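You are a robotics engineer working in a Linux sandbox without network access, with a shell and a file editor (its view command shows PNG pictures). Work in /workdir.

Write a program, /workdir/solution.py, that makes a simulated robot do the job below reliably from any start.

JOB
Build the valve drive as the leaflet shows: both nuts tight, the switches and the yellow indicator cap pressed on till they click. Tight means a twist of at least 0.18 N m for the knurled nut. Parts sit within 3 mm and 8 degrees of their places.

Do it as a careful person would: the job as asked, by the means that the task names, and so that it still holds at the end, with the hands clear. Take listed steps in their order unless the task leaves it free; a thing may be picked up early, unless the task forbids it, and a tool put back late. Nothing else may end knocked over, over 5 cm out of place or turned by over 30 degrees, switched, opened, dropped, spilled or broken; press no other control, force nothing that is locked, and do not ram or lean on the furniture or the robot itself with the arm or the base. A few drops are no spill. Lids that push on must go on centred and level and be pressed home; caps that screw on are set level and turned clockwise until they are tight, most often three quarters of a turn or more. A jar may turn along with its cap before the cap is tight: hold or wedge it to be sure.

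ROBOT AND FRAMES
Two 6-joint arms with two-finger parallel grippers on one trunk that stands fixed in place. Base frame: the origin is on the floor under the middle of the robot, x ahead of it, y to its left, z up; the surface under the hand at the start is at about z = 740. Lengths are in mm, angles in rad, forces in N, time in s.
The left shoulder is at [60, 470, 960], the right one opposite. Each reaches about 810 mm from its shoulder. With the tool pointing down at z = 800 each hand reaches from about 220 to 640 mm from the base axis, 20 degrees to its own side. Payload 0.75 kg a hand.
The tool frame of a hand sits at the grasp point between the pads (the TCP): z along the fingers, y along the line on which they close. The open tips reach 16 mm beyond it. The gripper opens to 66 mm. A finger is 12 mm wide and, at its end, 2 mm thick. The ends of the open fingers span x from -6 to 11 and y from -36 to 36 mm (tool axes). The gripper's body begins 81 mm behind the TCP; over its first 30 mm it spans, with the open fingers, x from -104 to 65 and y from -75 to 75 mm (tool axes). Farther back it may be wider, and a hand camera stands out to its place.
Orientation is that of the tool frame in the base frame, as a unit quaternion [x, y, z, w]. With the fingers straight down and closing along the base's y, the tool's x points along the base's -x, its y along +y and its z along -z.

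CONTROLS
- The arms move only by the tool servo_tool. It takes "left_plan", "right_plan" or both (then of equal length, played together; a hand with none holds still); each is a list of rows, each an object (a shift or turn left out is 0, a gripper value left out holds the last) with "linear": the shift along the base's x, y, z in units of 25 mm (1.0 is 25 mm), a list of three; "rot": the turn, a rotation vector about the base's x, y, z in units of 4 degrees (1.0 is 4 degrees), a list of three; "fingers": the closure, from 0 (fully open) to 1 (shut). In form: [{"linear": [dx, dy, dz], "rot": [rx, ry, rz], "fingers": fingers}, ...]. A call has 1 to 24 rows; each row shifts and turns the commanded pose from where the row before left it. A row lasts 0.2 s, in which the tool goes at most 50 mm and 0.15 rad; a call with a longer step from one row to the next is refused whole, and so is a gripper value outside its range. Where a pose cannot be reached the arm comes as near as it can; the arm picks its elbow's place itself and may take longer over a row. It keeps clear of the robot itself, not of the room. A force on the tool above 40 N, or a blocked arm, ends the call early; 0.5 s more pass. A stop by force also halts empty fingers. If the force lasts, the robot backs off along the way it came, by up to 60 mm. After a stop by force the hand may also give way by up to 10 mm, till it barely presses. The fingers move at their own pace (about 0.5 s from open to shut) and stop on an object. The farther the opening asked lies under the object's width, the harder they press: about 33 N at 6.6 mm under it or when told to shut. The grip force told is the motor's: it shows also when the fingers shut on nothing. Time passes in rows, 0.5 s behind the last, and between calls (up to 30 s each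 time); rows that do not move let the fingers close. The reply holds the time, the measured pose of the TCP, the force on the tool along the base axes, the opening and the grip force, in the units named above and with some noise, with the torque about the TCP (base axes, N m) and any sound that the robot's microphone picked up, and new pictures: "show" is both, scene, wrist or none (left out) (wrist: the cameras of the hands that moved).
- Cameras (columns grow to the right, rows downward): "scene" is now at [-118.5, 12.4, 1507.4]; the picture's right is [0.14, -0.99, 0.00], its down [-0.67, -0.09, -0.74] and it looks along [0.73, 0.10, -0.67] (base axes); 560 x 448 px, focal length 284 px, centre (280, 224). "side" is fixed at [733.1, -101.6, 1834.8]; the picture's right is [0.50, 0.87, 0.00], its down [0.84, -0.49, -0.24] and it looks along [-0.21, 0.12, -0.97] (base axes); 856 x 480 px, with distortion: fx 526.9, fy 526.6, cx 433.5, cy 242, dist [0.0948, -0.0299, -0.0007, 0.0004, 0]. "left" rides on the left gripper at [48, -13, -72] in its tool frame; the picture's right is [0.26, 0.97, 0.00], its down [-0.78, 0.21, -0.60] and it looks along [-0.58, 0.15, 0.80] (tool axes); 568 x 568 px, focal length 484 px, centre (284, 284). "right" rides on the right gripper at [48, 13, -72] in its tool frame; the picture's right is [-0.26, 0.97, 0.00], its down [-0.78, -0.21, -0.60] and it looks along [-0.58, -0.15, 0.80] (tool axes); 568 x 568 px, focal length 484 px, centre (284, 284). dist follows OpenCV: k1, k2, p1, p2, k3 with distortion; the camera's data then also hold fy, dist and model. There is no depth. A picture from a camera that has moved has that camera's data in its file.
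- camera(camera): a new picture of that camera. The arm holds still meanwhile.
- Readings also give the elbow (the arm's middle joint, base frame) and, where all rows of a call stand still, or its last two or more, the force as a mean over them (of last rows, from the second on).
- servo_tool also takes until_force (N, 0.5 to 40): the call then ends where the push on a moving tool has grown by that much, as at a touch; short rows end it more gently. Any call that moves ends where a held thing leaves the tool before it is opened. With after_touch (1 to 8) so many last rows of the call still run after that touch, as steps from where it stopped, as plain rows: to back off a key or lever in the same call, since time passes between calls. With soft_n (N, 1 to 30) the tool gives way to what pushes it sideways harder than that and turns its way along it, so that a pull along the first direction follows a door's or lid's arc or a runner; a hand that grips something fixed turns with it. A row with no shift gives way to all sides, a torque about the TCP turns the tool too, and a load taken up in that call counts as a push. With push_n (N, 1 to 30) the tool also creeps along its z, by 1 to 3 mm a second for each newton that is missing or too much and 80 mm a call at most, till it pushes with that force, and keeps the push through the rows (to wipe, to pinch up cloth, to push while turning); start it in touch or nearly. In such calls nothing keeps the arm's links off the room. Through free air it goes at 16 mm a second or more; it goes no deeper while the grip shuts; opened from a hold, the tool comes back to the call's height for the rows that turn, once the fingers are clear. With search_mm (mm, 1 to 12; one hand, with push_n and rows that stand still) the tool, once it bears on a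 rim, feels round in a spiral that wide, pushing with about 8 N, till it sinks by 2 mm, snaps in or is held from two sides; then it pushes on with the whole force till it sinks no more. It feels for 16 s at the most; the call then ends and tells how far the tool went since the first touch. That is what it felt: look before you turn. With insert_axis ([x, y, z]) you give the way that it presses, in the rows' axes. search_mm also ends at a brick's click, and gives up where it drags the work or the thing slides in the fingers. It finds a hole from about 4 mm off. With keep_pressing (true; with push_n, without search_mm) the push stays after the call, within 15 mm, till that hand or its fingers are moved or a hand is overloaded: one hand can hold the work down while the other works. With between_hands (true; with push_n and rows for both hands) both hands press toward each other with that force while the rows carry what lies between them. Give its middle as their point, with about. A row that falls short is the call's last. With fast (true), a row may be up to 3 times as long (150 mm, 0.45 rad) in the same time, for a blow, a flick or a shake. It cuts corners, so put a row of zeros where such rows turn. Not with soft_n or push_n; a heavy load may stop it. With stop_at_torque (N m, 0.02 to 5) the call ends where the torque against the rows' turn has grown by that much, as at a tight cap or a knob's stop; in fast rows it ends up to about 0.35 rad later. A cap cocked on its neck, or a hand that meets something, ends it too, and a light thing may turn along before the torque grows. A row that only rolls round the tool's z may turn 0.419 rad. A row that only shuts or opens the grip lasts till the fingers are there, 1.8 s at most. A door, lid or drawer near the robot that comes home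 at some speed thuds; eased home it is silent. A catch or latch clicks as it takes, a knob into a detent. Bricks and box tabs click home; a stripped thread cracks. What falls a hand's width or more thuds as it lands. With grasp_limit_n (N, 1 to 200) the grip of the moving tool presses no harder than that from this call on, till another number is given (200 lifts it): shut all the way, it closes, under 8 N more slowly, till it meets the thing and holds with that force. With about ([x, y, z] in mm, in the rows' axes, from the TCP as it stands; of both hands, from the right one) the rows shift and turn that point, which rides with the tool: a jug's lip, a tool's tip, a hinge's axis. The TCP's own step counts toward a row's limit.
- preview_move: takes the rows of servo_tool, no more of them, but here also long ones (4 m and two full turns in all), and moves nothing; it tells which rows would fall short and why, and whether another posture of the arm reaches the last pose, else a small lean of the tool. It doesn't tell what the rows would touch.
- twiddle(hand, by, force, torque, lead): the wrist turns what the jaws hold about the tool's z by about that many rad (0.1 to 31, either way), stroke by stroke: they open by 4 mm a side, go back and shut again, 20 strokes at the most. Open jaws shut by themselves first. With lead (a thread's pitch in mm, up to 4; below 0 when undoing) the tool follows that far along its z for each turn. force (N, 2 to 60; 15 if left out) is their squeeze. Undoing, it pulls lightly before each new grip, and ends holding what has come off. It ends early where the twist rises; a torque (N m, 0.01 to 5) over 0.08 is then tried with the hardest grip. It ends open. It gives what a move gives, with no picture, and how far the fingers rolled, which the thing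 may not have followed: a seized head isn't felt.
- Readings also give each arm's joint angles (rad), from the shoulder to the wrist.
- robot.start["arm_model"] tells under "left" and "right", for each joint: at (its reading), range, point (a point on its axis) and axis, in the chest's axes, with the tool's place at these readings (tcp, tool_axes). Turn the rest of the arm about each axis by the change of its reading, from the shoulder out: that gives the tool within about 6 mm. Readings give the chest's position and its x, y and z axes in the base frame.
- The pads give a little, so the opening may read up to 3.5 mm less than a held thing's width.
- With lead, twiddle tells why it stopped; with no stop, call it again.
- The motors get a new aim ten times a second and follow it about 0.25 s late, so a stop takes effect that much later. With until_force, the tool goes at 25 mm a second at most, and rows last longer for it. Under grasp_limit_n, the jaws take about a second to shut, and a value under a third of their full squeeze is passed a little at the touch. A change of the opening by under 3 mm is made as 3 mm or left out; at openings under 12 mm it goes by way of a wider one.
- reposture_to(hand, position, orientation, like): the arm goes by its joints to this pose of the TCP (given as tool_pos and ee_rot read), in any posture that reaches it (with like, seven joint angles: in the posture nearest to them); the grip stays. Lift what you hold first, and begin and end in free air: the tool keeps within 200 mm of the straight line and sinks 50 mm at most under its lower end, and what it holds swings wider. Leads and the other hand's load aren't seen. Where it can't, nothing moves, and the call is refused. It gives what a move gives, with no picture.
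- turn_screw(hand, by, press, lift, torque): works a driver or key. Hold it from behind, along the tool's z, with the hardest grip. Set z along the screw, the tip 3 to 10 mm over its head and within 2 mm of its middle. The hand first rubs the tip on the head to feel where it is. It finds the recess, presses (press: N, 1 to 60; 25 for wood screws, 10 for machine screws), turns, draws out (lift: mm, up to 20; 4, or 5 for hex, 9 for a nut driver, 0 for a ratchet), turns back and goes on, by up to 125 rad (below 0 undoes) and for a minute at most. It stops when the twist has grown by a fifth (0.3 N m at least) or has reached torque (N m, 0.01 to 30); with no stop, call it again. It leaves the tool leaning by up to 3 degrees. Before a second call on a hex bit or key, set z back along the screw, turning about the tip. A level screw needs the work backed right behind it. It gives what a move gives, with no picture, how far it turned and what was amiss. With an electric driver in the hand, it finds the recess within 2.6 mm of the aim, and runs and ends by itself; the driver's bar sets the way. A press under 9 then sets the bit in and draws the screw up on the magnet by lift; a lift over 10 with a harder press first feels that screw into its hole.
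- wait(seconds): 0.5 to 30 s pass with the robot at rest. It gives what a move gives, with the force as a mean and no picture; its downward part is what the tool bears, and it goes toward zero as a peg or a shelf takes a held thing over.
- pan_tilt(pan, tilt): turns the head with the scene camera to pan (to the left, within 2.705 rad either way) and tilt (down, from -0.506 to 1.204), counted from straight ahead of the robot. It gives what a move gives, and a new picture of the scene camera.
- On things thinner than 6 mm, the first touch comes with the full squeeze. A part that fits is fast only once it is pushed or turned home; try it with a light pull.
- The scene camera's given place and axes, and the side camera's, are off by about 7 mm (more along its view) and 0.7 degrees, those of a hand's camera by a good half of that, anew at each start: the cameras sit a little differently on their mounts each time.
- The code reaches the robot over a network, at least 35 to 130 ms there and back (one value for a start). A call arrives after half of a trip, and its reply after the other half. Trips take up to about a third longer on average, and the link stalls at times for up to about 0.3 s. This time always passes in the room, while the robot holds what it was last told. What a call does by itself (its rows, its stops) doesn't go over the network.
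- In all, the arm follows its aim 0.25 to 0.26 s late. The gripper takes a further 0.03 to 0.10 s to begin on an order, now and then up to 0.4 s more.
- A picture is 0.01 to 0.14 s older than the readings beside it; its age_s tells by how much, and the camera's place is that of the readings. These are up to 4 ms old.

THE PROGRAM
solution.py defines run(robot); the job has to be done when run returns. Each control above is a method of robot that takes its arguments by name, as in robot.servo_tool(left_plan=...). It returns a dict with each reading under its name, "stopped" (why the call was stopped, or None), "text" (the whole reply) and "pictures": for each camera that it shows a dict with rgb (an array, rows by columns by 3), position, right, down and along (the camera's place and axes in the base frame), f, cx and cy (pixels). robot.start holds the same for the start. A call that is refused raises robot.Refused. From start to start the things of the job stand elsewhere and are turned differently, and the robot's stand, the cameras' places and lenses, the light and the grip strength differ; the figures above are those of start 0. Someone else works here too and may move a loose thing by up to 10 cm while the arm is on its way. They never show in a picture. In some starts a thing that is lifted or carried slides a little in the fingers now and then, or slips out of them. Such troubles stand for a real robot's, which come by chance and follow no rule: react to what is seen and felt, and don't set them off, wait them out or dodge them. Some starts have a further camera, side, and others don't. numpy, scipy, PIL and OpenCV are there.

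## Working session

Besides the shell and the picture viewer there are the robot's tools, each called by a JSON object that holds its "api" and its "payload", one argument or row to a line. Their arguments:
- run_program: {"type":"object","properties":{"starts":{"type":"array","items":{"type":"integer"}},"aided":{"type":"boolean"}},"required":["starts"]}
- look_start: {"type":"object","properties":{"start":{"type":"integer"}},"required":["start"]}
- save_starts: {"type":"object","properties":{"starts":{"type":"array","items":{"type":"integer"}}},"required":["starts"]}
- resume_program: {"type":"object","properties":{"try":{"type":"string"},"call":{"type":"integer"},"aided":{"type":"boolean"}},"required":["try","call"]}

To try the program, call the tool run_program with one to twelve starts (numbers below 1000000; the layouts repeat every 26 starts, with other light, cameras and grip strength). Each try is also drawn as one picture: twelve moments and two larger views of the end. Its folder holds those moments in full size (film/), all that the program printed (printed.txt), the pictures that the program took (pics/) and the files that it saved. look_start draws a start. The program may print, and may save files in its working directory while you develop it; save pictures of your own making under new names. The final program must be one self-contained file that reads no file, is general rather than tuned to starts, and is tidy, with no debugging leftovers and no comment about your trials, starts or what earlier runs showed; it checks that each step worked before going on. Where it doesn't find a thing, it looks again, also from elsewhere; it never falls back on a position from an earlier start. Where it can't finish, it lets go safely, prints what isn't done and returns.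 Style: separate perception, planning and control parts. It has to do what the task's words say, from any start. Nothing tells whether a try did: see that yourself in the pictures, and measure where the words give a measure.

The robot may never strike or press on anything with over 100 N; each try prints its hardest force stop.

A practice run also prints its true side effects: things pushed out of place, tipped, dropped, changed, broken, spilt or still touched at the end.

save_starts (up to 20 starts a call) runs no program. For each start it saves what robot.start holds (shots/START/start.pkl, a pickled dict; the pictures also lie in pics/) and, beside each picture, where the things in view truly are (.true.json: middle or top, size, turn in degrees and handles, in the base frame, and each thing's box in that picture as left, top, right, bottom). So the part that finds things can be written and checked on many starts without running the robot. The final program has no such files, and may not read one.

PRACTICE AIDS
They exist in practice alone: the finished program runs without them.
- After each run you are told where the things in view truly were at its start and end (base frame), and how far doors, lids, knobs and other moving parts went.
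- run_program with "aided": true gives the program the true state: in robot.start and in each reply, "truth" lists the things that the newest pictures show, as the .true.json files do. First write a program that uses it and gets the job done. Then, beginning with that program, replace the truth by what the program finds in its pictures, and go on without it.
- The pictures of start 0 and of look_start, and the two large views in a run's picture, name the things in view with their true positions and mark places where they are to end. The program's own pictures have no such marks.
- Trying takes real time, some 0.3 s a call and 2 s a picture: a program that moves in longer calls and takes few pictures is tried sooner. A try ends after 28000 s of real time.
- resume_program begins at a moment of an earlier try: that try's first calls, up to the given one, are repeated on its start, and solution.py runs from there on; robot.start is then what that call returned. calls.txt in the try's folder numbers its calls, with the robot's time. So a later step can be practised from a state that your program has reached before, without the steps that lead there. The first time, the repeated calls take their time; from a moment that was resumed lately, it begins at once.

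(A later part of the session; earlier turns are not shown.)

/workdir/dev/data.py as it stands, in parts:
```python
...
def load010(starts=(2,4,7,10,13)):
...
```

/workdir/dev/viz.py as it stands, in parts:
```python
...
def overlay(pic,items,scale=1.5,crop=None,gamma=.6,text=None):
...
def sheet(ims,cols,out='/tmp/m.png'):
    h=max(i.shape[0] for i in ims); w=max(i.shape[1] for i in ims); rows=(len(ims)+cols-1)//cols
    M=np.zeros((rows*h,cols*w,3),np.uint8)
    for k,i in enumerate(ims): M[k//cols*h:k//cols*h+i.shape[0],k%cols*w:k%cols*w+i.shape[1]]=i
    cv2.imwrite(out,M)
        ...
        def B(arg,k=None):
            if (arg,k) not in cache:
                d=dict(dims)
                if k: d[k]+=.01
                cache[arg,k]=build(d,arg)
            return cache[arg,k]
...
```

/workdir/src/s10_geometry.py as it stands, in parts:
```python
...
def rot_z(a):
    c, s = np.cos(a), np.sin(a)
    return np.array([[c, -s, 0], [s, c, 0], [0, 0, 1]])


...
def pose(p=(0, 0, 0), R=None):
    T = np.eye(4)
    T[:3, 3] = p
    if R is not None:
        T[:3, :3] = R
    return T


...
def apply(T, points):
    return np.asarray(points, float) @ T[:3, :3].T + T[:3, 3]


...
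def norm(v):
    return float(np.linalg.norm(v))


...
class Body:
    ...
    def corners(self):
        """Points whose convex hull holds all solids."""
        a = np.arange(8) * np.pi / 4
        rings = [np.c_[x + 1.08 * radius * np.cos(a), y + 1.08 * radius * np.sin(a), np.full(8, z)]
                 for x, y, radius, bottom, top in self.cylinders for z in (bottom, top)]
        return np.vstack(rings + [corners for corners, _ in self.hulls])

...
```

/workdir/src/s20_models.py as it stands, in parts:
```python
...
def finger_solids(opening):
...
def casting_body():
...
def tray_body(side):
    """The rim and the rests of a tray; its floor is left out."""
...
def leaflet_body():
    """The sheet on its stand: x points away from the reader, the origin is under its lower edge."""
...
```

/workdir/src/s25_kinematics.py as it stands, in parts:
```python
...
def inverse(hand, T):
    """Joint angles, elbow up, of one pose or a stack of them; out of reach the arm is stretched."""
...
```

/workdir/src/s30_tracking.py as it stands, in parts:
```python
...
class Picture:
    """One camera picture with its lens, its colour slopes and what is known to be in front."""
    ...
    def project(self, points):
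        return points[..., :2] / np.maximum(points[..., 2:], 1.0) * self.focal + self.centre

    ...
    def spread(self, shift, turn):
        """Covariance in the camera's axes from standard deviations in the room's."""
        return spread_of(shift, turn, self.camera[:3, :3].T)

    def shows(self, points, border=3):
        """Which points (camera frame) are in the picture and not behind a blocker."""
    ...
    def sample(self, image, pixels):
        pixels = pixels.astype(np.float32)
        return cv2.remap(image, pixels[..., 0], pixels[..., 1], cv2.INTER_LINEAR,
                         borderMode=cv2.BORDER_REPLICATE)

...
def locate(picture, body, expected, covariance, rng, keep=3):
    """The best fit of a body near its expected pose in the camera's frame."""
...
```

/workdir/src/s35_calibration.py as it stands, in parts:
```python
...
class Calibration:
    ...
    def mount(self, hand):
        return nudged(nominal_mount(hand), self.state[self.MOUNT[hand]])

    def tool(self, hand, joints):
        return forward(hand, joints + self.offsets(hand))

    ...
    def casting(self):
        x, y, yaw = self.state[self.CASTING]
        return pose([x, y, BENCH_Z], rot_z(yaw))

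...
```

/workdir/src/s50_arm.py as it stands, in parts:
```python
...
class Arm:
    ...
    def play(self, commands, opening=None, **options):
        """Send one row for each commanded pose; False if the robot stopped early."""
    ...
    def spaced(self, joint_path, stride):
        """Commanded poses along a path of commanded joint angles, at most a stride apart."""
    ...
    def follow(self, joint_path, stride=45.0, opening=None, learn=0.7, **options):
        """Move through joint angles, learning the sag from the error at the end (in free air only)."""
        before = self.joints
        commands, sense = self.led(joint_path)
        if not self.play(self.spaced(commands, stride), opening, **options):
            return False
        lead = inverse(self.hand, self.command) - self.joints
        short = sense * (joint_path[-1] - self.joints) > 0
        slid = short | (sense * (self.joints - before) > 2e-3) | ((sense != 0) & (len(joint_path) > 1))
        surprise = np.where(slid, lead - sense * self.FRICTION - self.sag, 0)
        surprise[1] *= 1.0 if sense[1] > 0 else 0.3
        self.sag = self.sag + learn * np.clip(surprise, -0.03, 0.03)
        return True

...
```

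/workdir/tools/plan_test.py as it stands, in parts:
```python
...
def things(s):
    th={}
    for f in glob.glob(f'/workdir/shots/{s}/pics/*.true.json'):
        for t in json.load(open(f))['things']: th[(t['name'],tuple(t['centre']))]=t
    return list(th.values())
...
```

{"api": "run_program", "payload": {
  "starts": [0,1,3,5,6,8],
  "aided": true
}}

```text
start 0: the program ran to its end; ended at 39 s after 39 calls; force stops 0; side effects: none; picture: runs/013_start0/film.png
truly, at the start (base frame, mm): valve drive casting middle [476.0, 11.0, 788.0], turned 9.0 degrees; drive motor middle [600.0, 208.0, 759.0], turned 11.0 degrees; small gear middle [473.0, 256.0, 752.0], turned 36.0 degrees; medium gear middle [580.0, 318.0, 752.0], turned 35.0 degrees; large gear middle [554.0, 451.0, 747.0], turned -70.0 degrees; output wheel middle [483.0, 458.0, 774.0], turned -8.0 degrees; top plate middle [609.0, -309.0, 760.0], turned -77.0 degrees; spacer sleeve middle [426.0, 444.0, 766.0], turned 19.0 degrees; switch cam middle [479.0, -161.0, 749.0], turned 102.0 degrees; spacer sleeve middle [545.0, 257.0, 771.0], turned 38.0 degrees; switch cam middle [452.0, -242.0, 749.0], turned -102.0 degrees; knurled nut middle [426.0, -144.0, 753.0], turned -74.0 degrees; limit switch middle [631.0, -137.0, 746.0], turned -88.0 degrees; knurled nut middle [396.0, -279.0, 747.0], turned -93.0 degrees; limit switch middle [508.0, -382.0, 746.0], turned 175.0 degrees; indicator cap middle [435.0, -338.0, 752.0], turned -94.0 degrees
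truly, at the end (base frame, mm): valve drive casting middle [476.0, 11.0, 788.0], turned 9.0 degrees; drive motor middle [600.0, 208.0, 759.0], turned 11.0 degrees; small gear middle [473.0, 256.0, 752.0], turned 36.0 degrees; medium gear middle [580.0, 318.0, 752.0], turned 35.0 degrees; large gear middle [554.0, 451.0, 747.0], turned -70.0 degrees; output wheel middle [483.0, 458.0, 774.0], turned -8.0 degrees; top plate middle [609.0, -309.0, 760.0], turned -77.0 degrees; spacer sleeve middle [426.0, 444.0, 766.0], turned 19.0 degrees; switch cam middle [479.0, -161.0, 749.0], turned 102.0 degrees; spacer sleeve middle [545.0, 257.0, 771.0], turned 38.0 degrees; switch cam middle [452.0, -242.0, 749.0], turned -102.0 degrees; knurled nut middle [426.0, -144.0, 753.0], turned -74.0 degrees; limit switch middle [631.0, -137.0, 746.0], turned -88.0 degrees; knurled nut middle [396.0, -279.0, 747.0], turned -93.0 degrees; limit switch middle [508.0, -382.0, 746.0], turned 175.0 degrees; indicator cap middle [435.0, -338.0, 752.0], turned -94.0 degrees
39 39.1 [ 4.5 -1.5] -0.5 [146, 119]

start 1: the program ran to its end; ended at 42 s after 39 calls; force stops 0; side effects: none; picture: runs/013_start1/film.png
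truly, at the start (base frame, mm): valve drive casting middle [474.0, 53.0, 788.0], turned 180.0 degrees; drive motor middle [399.0, 437.0, 754.0], turned -135.0 degrees; small gear middle [431.0, 228.0, 752.0], turned 175.0 degrees; medium gear middle [576.0, 314.0, 752.0], turned -19.0 degrees; large gear middle [498.0, 300.0, 752.0], turned 35.0 degrees; output wheel middle [554.0, 205.0, 779.0], turned -2.0 degrees; top plate middle [577.0, -250.0, 761.0], turned -90.0 degrees; spacer sleeve middle [523.0, 465.0, 766.0], turned -158.0 degrees; switch cam middle [555.0, -402.0, 744.0], turned -101.0 degrees; spacer sleeve middle [492.0, 409.0, 771.0], turned 42.0 degrees; switch cam middle [395.0, -145.0, 744.0], turned 6.0 degrees; knurled nut middle [445.0, -160.0, 752.0], turned -90.0 degrees; limit switch middle [633.0, -315.0, 746.0], turned -91.0 degrees; knurled nut middle [457.0, -351.0, 752.0], turned 155.0 degrees; limit switch middle [430.0, -260.0, 751.0], turned 73.0 degrees; indicator cap middle [518.0, -229.0, 752.0], turned -16.0 degrees
truly, at the end (base frame, mm): valve drive casting middle [474.0, 53.0, 788.0], turned 180.0 degrees; drive motor middle [399.0, 437.0, 754.0], turned -135.0 degrees; small gear middle [431.0, 228.0, 752.0], turned 175.0 degrees; medium gear middle [576.0, 314.0, 752.0], turned -19.0 degrees; large gear middle [498.0, 300.0, 752.0], turned 35.0 degrees; output wheel middle [554.0, 205.0, 779.0], turned -2.0 degrees; top plate middle [577.0, -250.0, 761.0], turned -90.0 degrees; spacer sleeve middle [523.0, 465.0, 766.0], turned -158.0 degrees; switch cam middle [555.0, -402.0, 744.0], turned -101.0 degrees; spacer sleeve middle [492.0, 409.0, 771.0], turned 42.0 degrees; switch cam middle [395.0, -145.0, 744.0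], turned 6.0 degrees; knurled nut middle [445.0, -160.0, 752.0], turned -90.0 degrees; limit switch middle [633.0, -315.0, 746.0], turned -91.0 degrees; knurled nut middle [457.0, -351.0, 752.0], turned 155.0 degrees; limit switch middle [430.0, -260.0, 751.0], turned 73.0 degrees; indicator cap middle [518.0, -229.0, 752.0], turned -16.0 degrees
39 42.3 [-1.1  0.5] -0.1 [151, 130]

start 3: the program ran to its end; ended at 40 s after 39 calls; force stops 0; side effects: none; picture: runs/013_start3/film.png
truly, at the start (base frame, mm): valve drive casting middle [502.0, 79.0, 788.0], turned -64.0 degrees; drive motor middle [353.0, 511.0, 754.0], turned 96.0 degrees; small gear middle [473.0, 338.0, 752.0], turned 13.0 degrees; medium gear middle [478.0, 441.0, 752.0], turned 136.0 degrees; large gear middle [393.0, 312.0, 752.0], turned 96.0 degrees; output wheel middle [536.0, 351.0, 779.0], turned 149.0 degrees; top plate middle [527.0, -200.0, 761.0], turned -90.0 degrees; spacer sleeve middle [584.0, 449.0, 766.0], turned -98.0 degrees; switch cam middle [380.0, -335.0, 744.0], turned -46.0 degrees; spacer sleeve middle [418.0, 368.0, 771.0], turned -92.0 degrees; switch cam middle [453.0, -200.0, 749.0], turned -90.0 degrees; knurled nut middle [446.0, -241.0, 752.0], turned 89.0 degrees; limit switch middle [380.0, -236.0, 751.0], turned -155.0 degrees; knurled nut middle [423.0, -153.0, 752.0], turned 75.0 degrees; limit switch middle [438.0, -350.0, 746.0], turned -72.0 degrees; indicator cap middle [552.0, -355.0, 747.0], turned 172.0 degrees
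truly, at the end (base frame, mm): valve drive casting middle [502.0, 79.0, 788.0], turned -64.0 degrees; drive motor middle [353.0, 511.0, 754.0], turned 96.0 degrees; small gear middle [473.0, 338.0, 752.0], turned 13.0 degrees; medium gear middle [478.0, 441.0, 752.0], turned 136.0 degrees; large gear middle [393.0, 312.0, 752.0], turned 96.0 degrees; output wheel middle [536.0, 351.0, 779.0], turned 149.0 degrees; top plate middle [527.0, -200.0, 761.0], turned -90.0 degrees; spacer sleeve middle [584.0, 449.0, 766.0], turned -98.0 degrees; switch cam middle [380.0, -335.0, 744.0], turned -46.0 degrees; spacer sleeve middle [418.0, 368.0, 771.0], turned -92.0 degrees; switch cam middle [453.0, -200.0, 749.0], turned -90.0 degrees; knurled nut middle [446.0, -241.0, 752.0], turned 89.0 degrees; limit switch middle [380.0, -236.0, 751.0], turned -155.0 degrees; knurled nut middle [423.0, -153.0, 752.0], turned 75.0 degrees; limit switch middle [438.0, -350.0, 746.0], turned -72.0 degrees; indicator cap middle [552.0, -355.0, 747.0], turned 172.0 degrees
39 39.6 [0.5 0.2] 0.0 [155, 136]

start 5: the program ran to its end; ended at 43 s after 39 calls; force stops 0; side effects: none; picture: runs/013_start5/film.png
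truly, at the start (base frame, mm): valve drive casting middle [519.0, 61.0, 788.0], turned -7.0 degrees; drive motor middle [449.0, 564.0, 754.0], turned 171.0 degrees; small gear middle [578.0, 503.0, 752.0], turned 26.0 degrees; medium gear middle [505.0, 548.0, 747.0], turned 6.0 degrees; large gear middle [539.0, 359.0, 752.0], turned 165.0 degrees; output wheel middle [633.0, 368.0, 774.0], turned -120.0 degrees; top plate middle [612.0, -197.0, 759.0], turned 72.0 degrees; spacer sleeve middle [523.0, 442.0, 771.0], turned 42.0 degrees; switch cam middle [535.0, -102.0, 749.0], turned 115.0 degrees; spacer sleeve middle [502.0, 503.0, 771.0], turned 82.0 degrees; switch cam middle [469.0, -303.0, 744.0], turned 125.0 degrees; knurled nut middle [518.0, -51.0, 752.0], turned -26.0 degrees; limit switch middle [397.0, -284.0, 746.0], turned -92.0 degrees; knurled nut middle [465.0, -111.0, 752.0], turned -94.0 degrees; limit switch middle [395.0, -211.0, 746.0], turned -104.0 degrees; indicator cap middle [473.0, -156.0, 752.0], turned -73.0 degrees
truly, at the end (base frame, mm): valve drive casting middle [519.0, 61.0, 788.0], turned -7.0 degrees; drive motor middle [449.0, 564.0, 754.0], turned 171.0 degrees; small gear middle [578.0, 503.0, 752.0], turned 26.0 degrees; medium gear middle [505.0, 548.0, 747.0], turned 6.0 degrees; large gear middle [539.0, 359.0, 752.0], turned 165.0 degrees; output wheel middle [633.0, 368.0, 774.0], turned -120.0 degrees; top plate middle [612.0, -197.0, 759.0], turned 72.0 degrees; spacer sleeve middle [523.0, 442.0, 771.0], turned 42.0 degrees; switch cam middle [535.0, -102.0, 749.0], turned 115.0 degrees; spacer sleeve middle [502.0, 503.0, 771.0], turned 82.0 degrees; switch cam middle [469.0, -303.0, 744.0], turned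 125.0 degrees; knurled nut middle [518.0, -51.0, 752.0], turned -26.0 degrees; limit switch middle [397.0, -284.0, 746.0], turned -92.0 degrees; knurled nut middle [465.0, -111.0, 752.0], turned -94.0 degrees; limit switch middle [395.0, -211.0, 746.0], turned -104.0 degrees; indicator cap middle [473.0, -156.0, 752.0], turned -73.0 degrees
39 43.2 [-2.4  4.3] 0.2 [164, 138]

start 6: the program ran to its end; ended at 41 s after 39 calls; force stops 0; side effects: none; picture: runs/013_start6/film.png
truly, at the start (base frame, mm): valve drive casting middle [555.0, -15.0, 788.0], turned 134.0 degrees; drive motor middle [606.0, 186.0, 759.0], turned -10.0 degrees; small gear middle [499.0, 336.0, 752.0], turned -76.0 degrees; medium gear middle [570.0, 347.0, 752.0], turned -57.0 degrees; large gear middle [582.0, 283.0, 752.0], turned 163.0 degrees; output wheel middle [630.0, 412.0, 774.0], turned 80.0 degrees; top plate middle [614.0, -422.0, 757.0], turned 89.0 degrees; spacer sleeve middle [525.0, 267.0, 771.0], turned 107.0 degrees; switch cam middle [534.0, -363.0, 749.0], turned -52.0 degrees; spacer sleeve middle [593.0, 234.0, 771.0], turned 22.0 degrees; switch cam middle [684.0, -249.0, 744.0], turned -17.0 degrees; knurled nut middle [495.0, -210.0, 752.0], turned -90.0 degrees; limit switch middle [482.0, -404.0, 751.0], turned 176.0 degrees; knurled nut middle [601.0, -202.0, 752.0], turned 53.0 degrees; limit switch middle [542.0, -292.0, 751.0], turned 170.0 degrees; indicator cap middle [555.0, -454.0, 747.0], turned 65.0 degrees
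truly, at the end (base frame, mm): valve drive casting middle [555.0, -15.0, 788.0], turned 134.0 degrees; drive motor middle [606.0, 186.0, 759.0], turned -10.0 degrees; small gear middle [499.0, 336.0, 752.0], turned -76.0 degrees; medium gear middle [570.0, 347.0, 752.0], turned -57.0 degrees; large gear middle [582.0, 283.0, 752.0], turned 163.0 degrees; output wheel middle [630.0, 412.0, 774.0], turned 80.0 degrees; top plate middle [614.0, -422.0, 757.0], turned 89.0 degrees; spacer sleeve middle [525.0, 267.0, 771.0], turned 107.0 degrees; switch cam middle [534.0, -363.0, 749.0], turned -52.0 degrees; spacer sleeve middle [593.0, 234.0, 771.0], turned 22.0 degrees; switch cam middle [684.0, -249.0, 744.0], turned -17.0 degrees; knurled nut middle [495.0, -210.0, 752.0], turned -90.0 degrees; limit switch middle [482.0, -404.0, 751.0], turned 176.0 degrees; knurled nut middle [601.0, -202.0, 752.0], turned 53.0 degrees; limit switch middle [542.0, -292.0, 751.0], turned 170.0 degrees; indicator cap middle [555.0, -454.0, 747.0], turned 65.0 degrees
39 41.3 [ 4.5 -2.5] 0.4 [145, 151]

start 8: the program ran to its end; ended at 40 s after 39 calls; force stops 0; side effects: none; picture: runs/013_start8/film.png
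truly, at the start (base frame, mm): valve drive casting middle [507.0, 130.0, 788.0], turned 165.0 degrees; drive motor middle [519.0, 448.0, 759.0], turned 150.0 degrees; small gear middle [542.0, 558.0, 747.0], turned -144.0 degrees; medium gear middle [459.0, 496.0, 752.0], turned -115.0 degrees; large gear middle [457.0, 404.0, 752.0], turned -32.0 degrees; output wheel middle [520.0, 297.0, 779.0], turned -9.0 degrees; top plate middle [631.0, -126.0, 756.0], turned 4.0 degrees; spacer sleeve middle [633.0, 493.0, 766.0], turned 145.0 degrees; switch cam middle [517.0, -172.0, 749.0], turned 23.0 degrees; spacer sleeve middle [570.0, 400.0, 771.0], turned -19.0 degrees; switch cam middle [449.0, -193.0, 749.0], turned -101.0 degrees; knurled nut middle [476.0, -42.0, 753.0], turned -102.0 degrees; limit switch middle [469.0, -295.0, 746.0], turned -150.0 degrees; knurled nut middle [576.0, -198.0, 752.0], turned 62.0 degrees; limit switch middle [398.0, -270.0, 746.0], turned 70.0 degrees; indicator cap middle [576.0, -50.0, 752.0], turned 132.0 degrees
truly, at the end (base frame, mm): valve drive casting middle [507.0, 130.0, 788.0], turned 165.0 degrees; drive motor middle [519.0, 448.0, 759.0], turned 150.0 degrees; small gear middle [542.0, 558.0, 747.0], turned -144.0 degrees; medium gear middle [459.0, 496.0, 752.0], turned -115.0 degrees; large gear middle [457.0, 404.0, 752.0], turned -32.0 degrees; output wheel middle [520.0, 297.0, 779.0], turned -9.0 degrees; top plate middle [631.0, -126.0, 756.0], turned 4.0 degrees; spacer sleeve middle [633.0, 493.0, 766.0], turned 145.0 degrees; switch cam middle [517.0, -172.0, 749.0], turned 23.0 degrees; spacer sleeve middle [570.0, 400.0, 771.0], turned -19.0 degrees; switch cam middle [449.0, -193.0, 749.0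], turned -101.0 degrees; knurled nut middle [476.0, -42.0, 753.0], turned -102.0 degrees; limit switch middle [469.0, -295.0, 746.0], turned -150.0 degrees; knurled nut middle [576.0, -198.0, 752.0], turned 62.0 degrees; limit switch middle [398.0, -270.0, 746.0], turned 70.0 degrees; indicator cap middle [576.0, -50.0, 752.0], turned 132.0 degrees
39 39.5 [10.5 -3.1] 0.4 [171, 138]
```

```bash
cd /workdir && cat > dev/logs.py <<'E'
import sys,glob,json; sys.path.insert(0,'/workdir/dev')
from rig import *
from viz import *
BYNAME={k.name:k for k in KINDS}
NAMES={'drive motor':MOTOR,'small gear':GEARS[0],'medium gear':GEARS[1],'large gear':GEARS[2],'output wheel':WHEEL,'top plate':TOP_PLATE,'spacer sleeve':SLEEVE,'knurled nut':NUT,'limit switch':SWITCH,'indicator cap':CAP,'switch cam':CAMS[0]}
def load(run,start=None):
    d=glob.glob('/workdir/runs/%03d_start%s'%(run,'*' if start is None else start))
    if start is None: return [load(run,int(x.split('start')[1])) for x in sorted(d) if os.path.exists(x+'/log.pkl')]
    d=d[0]; D=pickle.load(open(d+'/log.pkl','rb')); D['dir']=d; D['start']=start
    files={}
    for f in glob.glob(d+'/pics/*.png'):
        n,c=os.path.basename(f)[:-4].split('_')[:2]; files[int(n),c]=f
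    off=D.get('offset',0)
    for sh in D['shots']: sh['file']=files.get((sh['n']+off,sh['h'])); sh['start']=start; sh['D']=D
    return D
def pic_of(sh,cal=None):
    p=Picture(dict(sh['shot'],rgb=cv2.imread(sh['file'])[...,::-1])); cal=cal or sh['cal']; m=cal.mount(sh['h'])
    p.camera=cal.tool(sh['h'],sh['joints'])@m; p.blockers.append((finger_solids(sh['opening']),inv(m),.6)); p.hand=sh['h']; p.joints=sh['joints']
    return p
def reading(c,h): return pose(c['r'][h+'_tool_pos'],Rotation.from_quat(c['r'][h+'_ee_rot']).as_matrix())
E
cat > /tmp/a.py <<'E'
import sys; sys.path.insert(0,'/workdir/dev')
from logs import *
Ds=load(13)
D=Ds[0]
for c in D['calls']:
    if c['name']=='servo_tool':
        h='left' if 'left_plan' in c['kw'] else 'right'
        q=inverse(h,reading(c,h)); qc=inverse(h,c['cmd'][h])
        print(c['n'],h[0],len(c['kw'][h+'_plan']),c['stack'][3:5],'%.1f'%c['r']['time_s'],np.round(q,1),np.round((qc-q)*1e3),np.round(c['sag'][h]*1e3))
ims=[]
for D in Ds[:2]:
    for sh in D['shots']:
        if 'scan' in sh['stack'] and sh['h']==('left','right')[D['start']%2]:
            p=pic_of(sh); B=inv(p.camera)
            ims.append(overlay(p,[(tray_body(s),B@T) for s,T in D['trays'].items()]+[(leaflet_body(),B@D['leaflet']),(casting_body(),B@D['cal'].casting())],scale=.7)[::-1,::-1])
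sheet(ims,4)
E
python3 /tmp/a.py
```

```text
2 l 9 ['park', 'survey'] 3.2 [-0.  -0.4  2.1  0.   1.4 -0. ] [ -0. -15.   2.  -1.  -7.   0.] [  0. -19.  -7.   0.  -3.   0.]
4 r 7 ['park', 'survey'] 5.8 [-0.  -0.4  2.1  0.   1.4 -0.1] [  3. -19.   7.  -3.  -5.   7.] [  0. -19.  -7.   0.  -3.   0.]
8 l 11 ['view', 'find_casting'] 10.4 [ 0.8  0.6  1.1 -0.   1.5  0.1] [ -2.   2. -31.   2.  10.   1.] [  1. -15.  -5.   0.  -4.   1.]
10 l 1 ['view', 'calibrate'] 13.2 [ 0.9  0.8  0.7 -0.   1.7  0. ] [ -1.   3. -37.  -0.  18.  -3.] [ -2. -12. -18.   3.   4.   0.]
12 l 5 ['view', 'calibrate'] 15.1 [ 1.   0.7  1.1 -0.2  1.2  0.7] [ -0. -38.  -2.  -5.  -4.   1.] [ -3. -11. -27.   2.  12.  -1.]
14 l 4 ['view', 'calibrate'] 16.7 [ 0.9  0.3  1.7 -0.   0.7  0.1] [  3. -34.   4.   2.  -4.   1.] [ -2. -14. -14.  -1.   2.  -1.]
16 l 5 ['view', 'scan'] 18.5 [ 0.6  0.6  1.1 -0.   1.7  0.1] [  4.  -2. -26.  -0.  13.   1.] [  2. -15.  -6.  -1.  -1.   2.]
18 l 3 ['view', 'scan'] 19.9 [ 0.4  0.4  1.4 -0.   1.6  0.1] [ -0. -29.   1.  -1.  -2.   2.] [  5. -15. -15.  -2.   8.   2.]
20 l 3 ['view', 'scan'] 21.3 [ 0.1  0.3  1.6 -0.   1.5  0.1] [  0. -26.  -4.   3.   3.  -1.] [  2. -15.  -8.  -0.   2.   1.]
22 l 4 ['view', 'scan'] 22.9 [ 0.5  0.1  1.8 -0.   1.4  0.1] [  4. -30.   6.  -1.  -5.   6.] [  2. -15. -10.   1.   4.  -2.]
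24 l 5 ['park', 'use'] 24.8 [-0.  -0.4  2.1 -0.   1.4 -0. ] [ -5. -15.  -3.   2.  -3.  -5.] [  2. -15.  -3.  -2.  -1.   3.]
25 r 11 ['view', 'calibrate'] 27.6 [ 0.9  0.6  1.1 -0.   1.4  0.1] [ -7.   1. -27.  -0.   0.  -1.] [  3. -16.  -2.  -1.  -3.   6.]
27 r 4 ['view', 'calibrate'] 29.2 [ 1.   0.7  1.  -0.1  1.2  0.7] [  1.  -5. -16.  -9.  -8.  10.] [ -5. -14. -15.   1.   1.   0.]
29 r 4 ['view', 'calibrate'] 30.8 [ 0.9  0.4  1.7 -0.   0.7  0.1] [ -1. -34.   5.  -2. -12.   0.] [ -2. -17. -11.  -5.  -4.   6.]
31 r 4 ['view', 'scan'] 32.4 [0.7 0.6 1.1 0.  1.5 0. ] [  2.  -4. -20.   2.   9.  -1.] [  0. -18.  -4.  -4.  -8.   3.]
33 r 3 ['view', 'scan'] 33.9 [0.5 0.5 1.2 0.  1.6 0. ] [  3. -31.  -3.   4.   9.  -1.] [  3. -17. -11.  -1.   2.   1.]
35 r 3 ['view', 'scan'] 35.3 [0.3 0.4 1.4 0.  1.5 0. ] [ -1. -35.   8.   2.  -9.   1.] [  4. -17. -10.   1.   6.   1.]
37 r 4 ['view', 'scan'] 37.0 [0.6 0.2 1.6 0.  1.5 0. ] [  0. -26.   2.  -2.  -6.   2.] [  2. -18.  -2.  -0.  -3.  -0.]
39 r 6 ['park', 'run'] 39.1 [-0.  -0.4  2.1  0.   1.4 -0. ] [ -8. -15.   5.   0.  -5. -10.] [ -0. -17.  -4.  -0.  -4.   2.][ WARN:0@0.493] global loadsave.cpp:275 findDecoder imread_(''): can't open/read file: check file path/integrity
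Traceback (most recent call last):
  File "/tmp/a.py", line 14, in <module>
    p=pic_of(sh); B=inv(p.camera)
  File "/workdir/dev/logs.py", line 17, in pic_of
    p=Picture(dict(sh['shot'],rgb=cv2.imread(sh['file'])[...,::-1])); cal=cal or sh['cal']; m=cal.mount(sh['h'])
                                  ~~~~~~~~~~~~~~~~~~~~~~^^^^^^^^^^
TypeError: 'NoneType' object is not subscriptable
```

View /tmp/m.png

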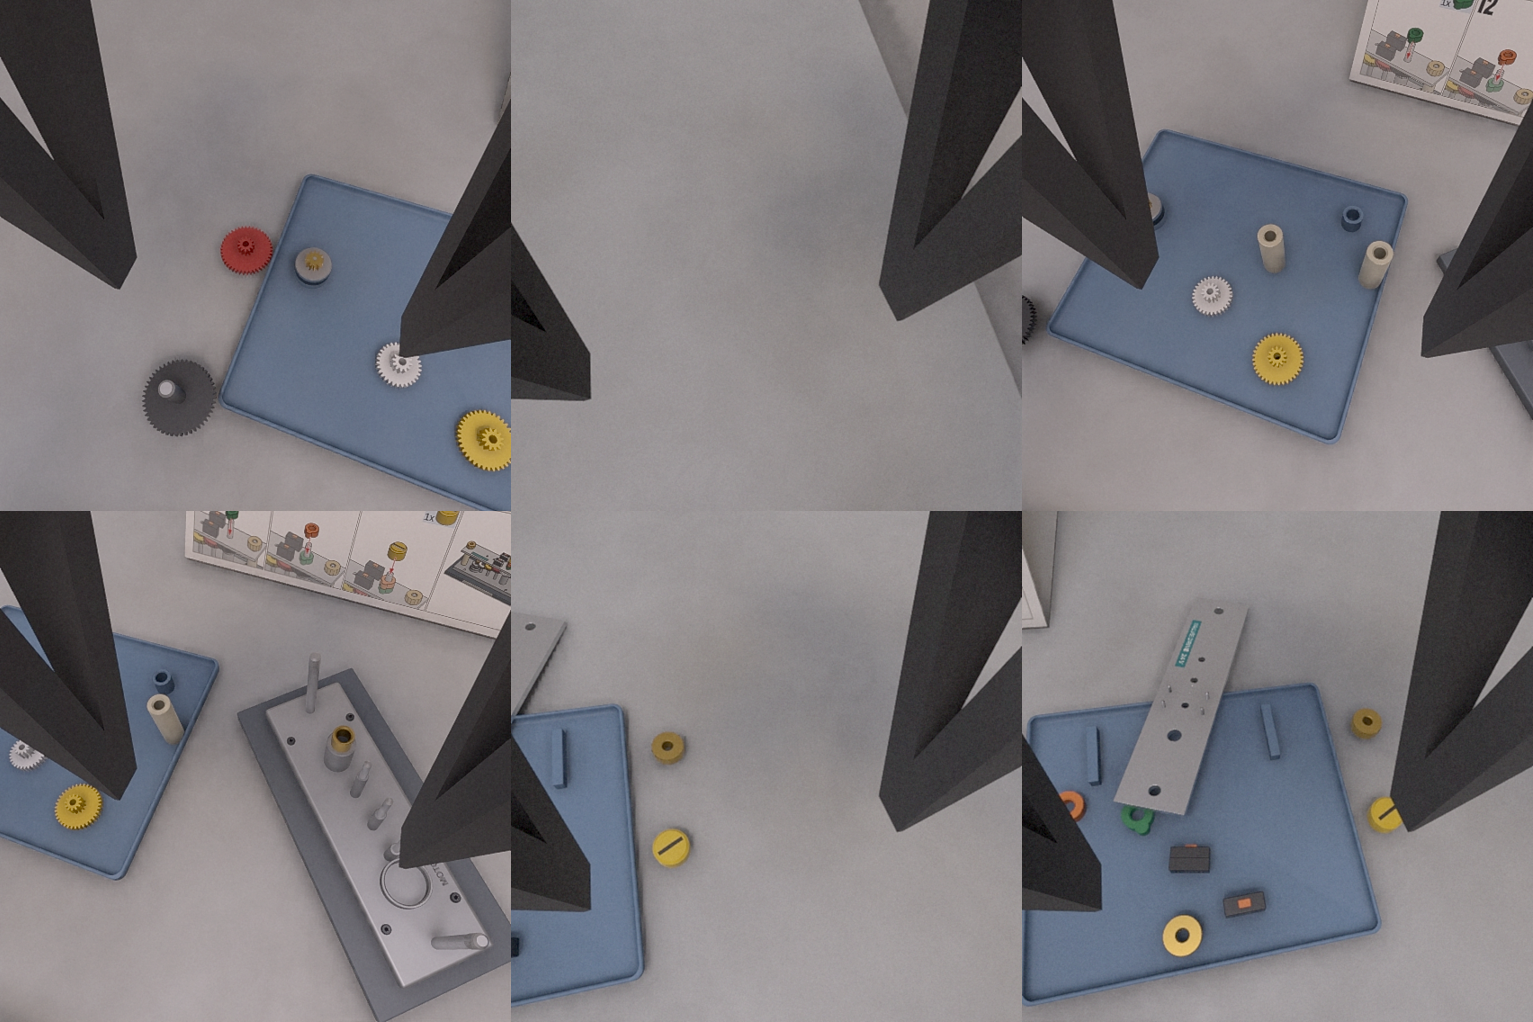

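```bash
cd /workdir && ls runs/013_start0/pics | grep png | tr '\n' ' '; head -c 900 runs/013_start0/calls.txt; cat > /tmp/a.py <<'E'
import sys; sys.path.insert(0,'/workdir/dev')
from logs import *
D=pickle.load(open('/workdir/runs/013_start0/log.pkl','rb'))
print([s['n'] for s in D['shots']])
C=D['calls']
for sh in D['shots'][2:]:
    c=C[sh['n']-2]; h=sh['h']; print(h[0],np.round((sh['joints']-inverse(h,reading(c,h)))*1e3,1),sh['shot'].get('age_s'))
print(C[8]['r'].keys())
E
python3 /tmp/a.py
```

```text
000_left.png 000_right.png 000_scene.png 000_side.png 006_scene.png 007_left.png 008_right.png 010_left.png 013_left.png 015_left.png 017_left.png 020_left.png 022_left.png 024_left.png 026_left.png 030_right.png 032_right.png 035_right.png 037_right.png 039_right.png 041_right.png 044_right.png 1 0.8 s reposture_to
2 3.2 s servo_tool
3 3.9 s reposture_to
4 5.8 s servo_tool
5 7.0 s pan_tilt
6 7.1 s camera
7 7.5 s camera
8 10.4 s servo_tool
9 10.5 s camera
10 13.2 s servo_tool
11 13.2 s camera
12 15.1 s servo_tool
13 15.2 s camera
14 16.7 s servo_tool
15 16.8 s camera
16 18.5 s servo_tool
17 18.6 s camera
18 19.9 s servo_tool
19 19.9 s camera
20 21.3 s servo_tool
21 21.4 s camera
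22 22.9 s servo_tool
23 22.9 s camera
24 24.8 s servo_tool
25 27.6 s servo_tool
26 27.6 s camera
27 29.2 s servo_tool
28 29.3 s camera
29 30.8 s servo_tool
30 30.9 s camera
31 32.4 s servo_tool
32 32.5 s camera
33 33.9 s servo_tool
34 33.9 s camera
35 35.3 s servo_tool
36 35.4 s camera
37 37.0 s servo_tool
38 37.1 s camera
39 39.1 s servo_tool
[6, 7, 9, 11, 13, 15, 17, 19, 21, 23, 26, 28, 30, 32, 34, 36, 38]
l [-0.6 -0.1 -0.6  2.  -1.1 -3.3] 0.085
l [-0.1  3.1 -6.9  0.6  3.9 -0.1] 0.07
l [-0.3 -0.6  1.4  0.3 -2.9 -1. ] 0.08
l [-0.3 -1.   1.5  3.9 -0.3 -2.8] 0.085
l [ 0.1  2.3 -4.6  1.3  3.1 -2.3] 0.068
l [-0.4  1.1 -0.1  1.9 -0.8 -1.5] 0.066
l [-0.2 -0.3  0.3  1.3  0.8 -2.8] 0.091
l [ 0.7  0.1  0.8  0.9 -1.  -1.3] 0.079
r [-0.7  1.9 -4.  -0.4  2.2  0.4] 0.081
r [ 1.   1.1 -2.3 -2.7  1.8  1.6] 0.093
r [-0.1 -0.6  0.1 -1.   0.8  0.6] 0.065
r [ 0.4  2.9 -6.8 -0.9  7.4  1.6] 0.09
r [ 0.3  1.9 -3.4 -0.4  3.9  1.7] 0.061
r [ 0.8  1.5 -2.1 -1.3  2.8  3.2] 0.069
r [ 0.5  1.4 -3.  -0.9  3.   2.2] 0.085
dict_keys(['stopped', 'text', 'taken', 'truth'])
```

```bash
cd /workdir && python3 - <<'E'
p='/workdir/dev/logs.py'; s=open(p).read()
a=s.index("    files={}"); b=s.index("    return D")
s=s[:a]+'''    for h in HANDS:
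        fs=sorted((f for f in glob.glob(d+'/pics/*_%s.png'%h) if not os.path.basename(f).startswith('000')),key=lambda f:int(os.path.basename(f).split('_')[0]))
        L=[sh for sh in D['shots'] if sh['h']==h]
        for sh,f in zip(L[::-1],fs[::-1]): sh['file']=f; sh['start']=start; sh['D']=D
'''+s[b:]
open(p,'w').write(s)
p='/workdir/src/s50_arm.py'; s=open(p).read()
s=s.replace('''        if not self.play(self.spaced(commands, stride), opening, **options):
            return False
''','''        commands = self.spaced(commands, stride)
        last = gap(commands[-1], ([self.command] + commands)[-2])
        rest = int(np.searchsorted([5, 14], max(norm(last[:3]), 200 * norm(last[3:]))))
        if not self.play(commands + commands[-1:] * rest, opening, **options):
            return False
''')
open(p,'w').write(s)
E
cat > /tmp/a.py <<'E'
import sys; sys.path.insert(0,'/workdir/dev')
from logs import *
Ds=load(13); ims=[]
print({k:v for k,v in Ds[0]['calls'][7]['r'].items() if k!='truth'})
for D in Ds[:3]:
    for sh in D['shots']:
        if 'scan' in sh['stack'] and sh['h']==('left','right')[D['start']%2]:
            p=pic_of(sh); B=inv(p.camera)
            ims.append(overlay(p,[(tray_body(s),B@T) for s,T in D['trays'].items()]+[(leaflet_body(),B@D['leaflet']),(casting_body(),B@D['cal'].casting())],scale=.62)[::-1,::-1])
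sheet(ims,4)
E
python3 /tmp/a.py
```

```text
{'stopped': None, 'text': "time_s: 10.4\nleft_tool_pos: [399.3, 86.6, 963.5]\nleft_ee_rot: [0.388, 0.922, 0.002, 0.0]\nleft_force: [-7.8, 8.5, -2.8]\nleft_wrist_torque: [0.04, -0.06, 0.0]\nleft_gripper_width: 65.9\nleft_gripper_force: 0.0\nleft_joint angles: [0.848, 0.572, 0.0, 1.052, -0.003, 1.518, 0.049]\nleft_elbow: [200.9, 311.2, 1180.1]\nright_tool_pos: [300.0, -481.2, 1014.3]\nright_ee_rot: [-0.002, 1.0, 0.0, 0.009]\nright_force: [5.7, 0.6, 2.4]\nright_wrist_torque: [0.0, 0.18, -0.01]\nright_gripper_width: 65.9\nright_gripper_force: 0.2\nright_joint angles: [-0.047, -0.393, 0.0, 2.117, 0.0, 1.4, -0.052]\nright_elbow: [0.1, -467.0, 1259.8]\nleft joints allow a turn about the tool's z of: [2.967, -2.967]\nchest position: [-0.1, -0.1, 959.9]\nchest axes: [[1.0, 0.0, 0.0], [0.0, 1.0, 0.0], [0.0, 0.0, 1.0]]\nhead pan, tilt: [0.0, 0.749]", 'time_s': 10.4, 'left_tool_pos': [399.3, 86.6, 963.5], 'left_ee_rot': [0.388, 0.922, 0.002, 0.0], 'left_force': [-7.8, 8.5, -2.8], 'left_wrist_torque': [0.04, -0.06, 0.0], 'left_gripper_width': 65.9, 'left_gripper_force': 0.0, 'left_joint angles': [0.848, 0.572, 0.0, 1.052, -0.003, 1.518, 0.049], 'left_elbow': [200.9, 311.2, 1180.1], 'right_tool_pos': [300.0, -481.2, 1014.3], 'right_ee_rot': [-0.002, 1.0, 0.0, 0.009], 'right_force': [5.7, 0.6, 2.4], 'right_wrist_torque': [0.0, 0.18, -0.01], 'right_gripper_width': 65.9, 'right_gripper_force': 0.2, 'right_joint angles': [-0.047, -0.393, 0.0, 2.117, 0.0, 1.4, -0.052], 'right_elbow': [0.1, -467.0, 1259.8], "left joints allow a turn about the tool's z of": [2.967, -2.967], 'chest position': [-0.1, -0.1, 959.9], 'chest axes': [[1.0, 0.0, 0.0], [0.0, 1.0, 0.0], [0.0, 0.0, 1.0]], 'head pan, tilt': [0.0, 0.749]}
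```

View /tmp/m.png

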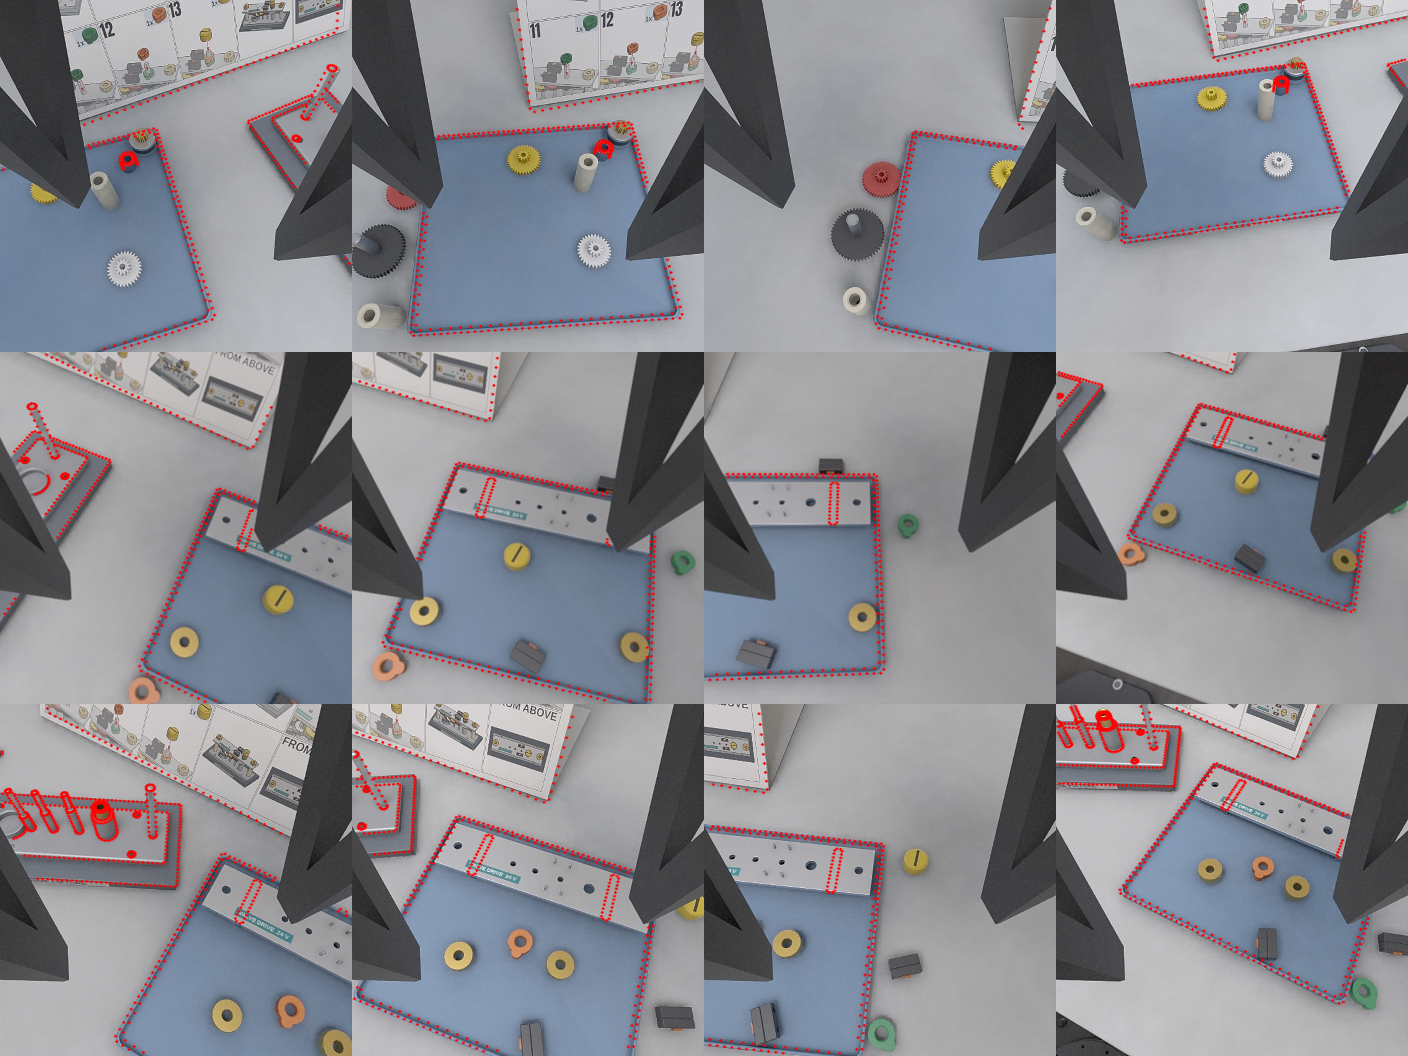

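```bash
cd /workdir && cat > dev/survey_data.py <<'E'
from logs import *
import data
def surveys():
    out=[]
    for D in load(13)+sum([load(r) for r in EXTRA],[]):
        for sh in D['shots']:
            if 'scan' in sh['stack']:
                out.append(dict(start=D['start'],run=D['dir'][-13:],h=sh['h'],pic=lambda sh=sh,D=D: pic_of(sh,D['cal']),truth=D['truth'],cal=D['cal'],trays=D['trays'],leaflet=D['leaflet']))
    return out
EXTRA=[]
def old():
    return [dict(start=s['start'],h=s['h'],pic=lambda s=s:data.pic_of(s),truth=s['all'],cal=s['cal'],trays={},leaflet=None,tag=s['tag']) for s in data.load010() if s['tag']!='cast']
def true_parts(v):
    L=[]
    for name,ts in v['truth'].items():
        if 'casting' in name: continue
        for t in ts:
            k=NAMES[name]; R=rot_z(t['yaw']*DEG)
            L.append((k,t,pose(np.array(t['centre'])-Z*t['size'][2]/2,R)))
    return L
E
cat > /tmp/a.py <<'E'
import sys; sys.path.insert(0,'/workdir/dev')
from survey_data import *
rng=np.random.default_rng(0); S={}
V=surveys()+old()[::2]
for v in V:
    p=v['pic'](); B=inv(p.camera)
    c=p.colour[::4,::4].reshape(-1,3); grey=c[(np.abs(c[:,1])<.12)&(np.abs(c[:,2])<.14)&(c[:,0]>4.3)]
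    if len(grey)<200: continue
    ref=np.median(grey,0); S.setdefault('bench',[]).append(ref)
    blue=c[(c-ref)[:,2]<-.15]
    if len(blue)>500: S.setdefault('tray',[]).append(np.median(blue,0)-ref)
    for k,t,T in true_parts(v):
        if t['tilt']>6 and k is not SWITCH: continue
        if not p.shows(apply(B@T,k.body.corners())).all(): continue
        if k is SWITCH or k is TOP_PLATE:
            pts=np.array(t['centre'])+rng.normal(size=(30,3))*1.5; TT=B; name=k.name
            if k is TOP_PLATE: pts=apply(T,np.c_[np.linspace(-80,80,30),np.full(30,10),np.full(30,5)])
        else:
            f=locate(p,k.body,B@T,p.spread([5,5,2],[.02,.02,.1]),rng,2)
            if f.agreement<.5: continue
            z,r,b=k.face; a=np.arange(30)*.21; rr=np.linspace(b+.25*(r-b) if b else .55*r,r-.2*(r-b),30)[rng.permutation(30)]; pts=np.c_[rr*np.cos(a),rr*np.sin(a),np.full(30,z)]; TT=f.pose; name=k.name
        col=np.median(p.sample(p.colour,p.project(apply(TT,pts))[None])[0],0)-ref
        if k is CAMS[0] and col[1]>0: name='orange cam'
        S.setdefault(name,[]).append(col)
np.set_printoptions(precision=2)
for k,L in S.items():
    L=np.array(L); q=np.percentile(L,[0,10,50,90,100],axis=0); h=np.percentile(np.degrees(np.arctan2(L[:,2],L[:,1])),[0,10,50,90,100]).round()
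    print('%-13s %3d'%(k,len(L)),'lum',q[:,0],'sat',np.percentile(np.hypot(L[:,1],L[:,2]),[0,10,50,90,100]),'hue',h)
pickle.dump(S,open('/tmp/col.pkl','wb'))
E
time python3 /tmp/a.py
```

```text
bench         138 lum [4.62 4.77 4.9  5.05 5.21] sat [0.   0.01 0.03 0.07 0.11] hue [-125. -109.   15.   50.   56.]
tray          137 lum [-0.66 -0.47 -0.34 -0.2  -0.08] sat [0.25 0.27 0.29 0.3  0.32] hue [-124. -123. -123. -122. -121.]
motor          27 lum [-0.64 -0.58 -0.49 -0.35 -0.16] sat [0.5  0.54 0.61 0.63 0.64] hue [72. 72. 74. 74. 75.]
white gear     27 lum [-0.08  0.01  0.15  0.31  0.33] sat [0.   0.01 0.01 0.03 0.03] hue [-109. -104.   18.   42.   51.]
yellow gear    21 lum [-0.5  -0.39 -0.29 -0.14 -0.09] sat [0.74 0.81 0.95 1.06 1.08] hue [79. 80. 81. 82. 82.]
sleeve         58 lum [-0.2  -0.1   0.1   0.25  0.35] sat [0.1  0.12 0.13 0.15 0.16] hue [69. 71. 72. 75. 79.]
output wheel   18 lum [-1.25 -1.18 -1.1  -0.94 -0.8 ] sat [0.01 0.02 0.02 0.03 0.03] hue [-112. -111.  -96.  -87.  -82.]
green cam      28 lum [-0.92 -0.85 -0.67 -0.51 -0.43] sat [0.42 0.46 0.51 0.54 0.55] hue [171. 173. 174. 175. 177.]
nut            45 lum [-0.6  -0.56 -0.41 -0.15  0.23] sat [0.6  0.62 0.63 0.65 0.66] hue [74. 74. 74. 76. 77.]
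switch         49 lum [-1.68 -1.29 -0.98 -0.7  -0.51] sat [0.01 0.01 0.03 0.32 0.58] hue [-123. -111.  -84.   40.   51.]
orange cam     31 lum [-0.61 -0.53 -0.42 -0.17 -0.04] sat [0.61 0.73 0.82 0.86 0.88] hue [50. 53. 56. 57. 57.]
indicator cap  25 lum [-0.49 -0.42 -0.23 -0.1  -0.01] sat [0.7  0.81 0.93 0.99 1.  ] hue [79. 80. 81. 82. 82.]
red gear       21 lum [-0.82 -0.77 -0.64 -0.49 -0.34] sat [0.63 0.74 0.87 0.92 0.94] hue [26. 27. 28. 29. 30.]
top plate       3 lum [-0.11 -0.11 -0.1  -0.1  -0.1 ] sat [0.   0.   0.01 0.01 0.01] hue [-33. -20.  31.  48.  53.]
real	0m26.597s
user	0m26.139s
sys	0m0.592s
```

```bash
cd /workdir && cat > /tmp/a.py <<'E'
import sys; sys.path.insert(0,'/workdir/tools')
from plan_test import things
from collections import defaultdict
T=defaultdict(list)
for s in range(26):
    for t in things(s):
        if t['tilt']>1: T[t['name']].append((s,int(t['tilt']),int(t['foot_top_z'][0])))
for k,v in T.items(): print(k,len(v),v if k!='limit switch' else sorted(set((a[1],a[2]) for a in v)))
E
python3 /tmp/a.py; cat > /tmp/b.py <<'E'
import sys; sys.path.insert(0,'/workdir/dev')
from survey_data import *
np.set_printoptions(precision=2)
for v in surveys()[5::8]:
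    p=v['pic'](); c=p.colour.reshape(-1,3); grey=np.median(c[(np.abs(c[:,1])<.12)&(np.abs(c[:,2])<.14)&(c[:,0]>4.3)],0); c=c-grey
    h=np.degrees(np.arctan2(c[:,2],c[:,1]))%360; s=np.hypot(c[:,1],c[:,2]); m=(h>190)&(h<228)&(s>.12)
    print(m.sum(),np.percentile(h[m],[10,50,90]),np.percentile(s[m],[10,50,90]),np.percentile(c[m,0],[10,50,90]))
E
python3 /tmp/b.py
```

```text
top plate 17 [(0, 12, 743), (2, 5, 740), (4, 5, 742), (5, 12, 741), (6, 6, 740), (7, 12, 743), (8, 5, 740), (11, 2, 751), (12, 12, 741), (13, 12, 745), (14, 12, 741), (16, 5, 743), (18, 5, 740), (19, 5, 745), (22, 5, 745), (24, 5, 744), (25, 7, 740)]
knurled nut 11 [(0, 6, 744), (4, 7, 744), (7, 27, 735), (8, 7, 744), (9, 25, 736), (12, 7, 744), (13, 28, 735), (16, 27, 736), (17, 6, 744), (18, 4, 744), (24, 7, 744)]
limit switch 48 [(90, 740), (90, 745)]
1472 [201.45 209.45 214.64] [0.18 0.35 0.6 ] [-0.91 -0.6  -0.22]
1065 [208.43 210.32 212.13] [0.15 0.24 0.41] [-0.47 -0.28 -0.03]
1326 [207.66 209.46 211.2 ] [0.15 0.33 0.58] [-0.48 -0.29  0.07]
694 [195.35 209.2  224.58] [0.15 0.29 0.47] [-1.   -0.55 -0.35]Traceback (most recent call last):
  File "/tmp/b.py", line 7, in <module>
    print(m.sum(),np.percentile(h[m],[10,50,90]),np.percentile(s[m],[10,50,90]),np.percentile(c[m,0],[10,50,90]))
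                  ~~~~~~~~~~~~~^^^^^^^^^^^^^^^^^
    return _quantile_unchecked(
        a, q, axis, out, overwrite_input, method, keepdims, weights)
    return _ureduce(a,
                    func=_quantile_ureduce_func,
    ...<5 lines>...
                    overwrite_input=overwrite_input,
                    method=method)
    r = func(a, **kwargs)
    result = _quantile(arr,
                       quantiles=q,
    ...<2 lines>...
                       out=out,
                       weights=wgt)
    slices_having_nans = np.isnan(arr[-1, ...])
                                  ~~~^^^^^^^^^
IndexError: index -1 is out of bounds for axis 0 with size 0
```

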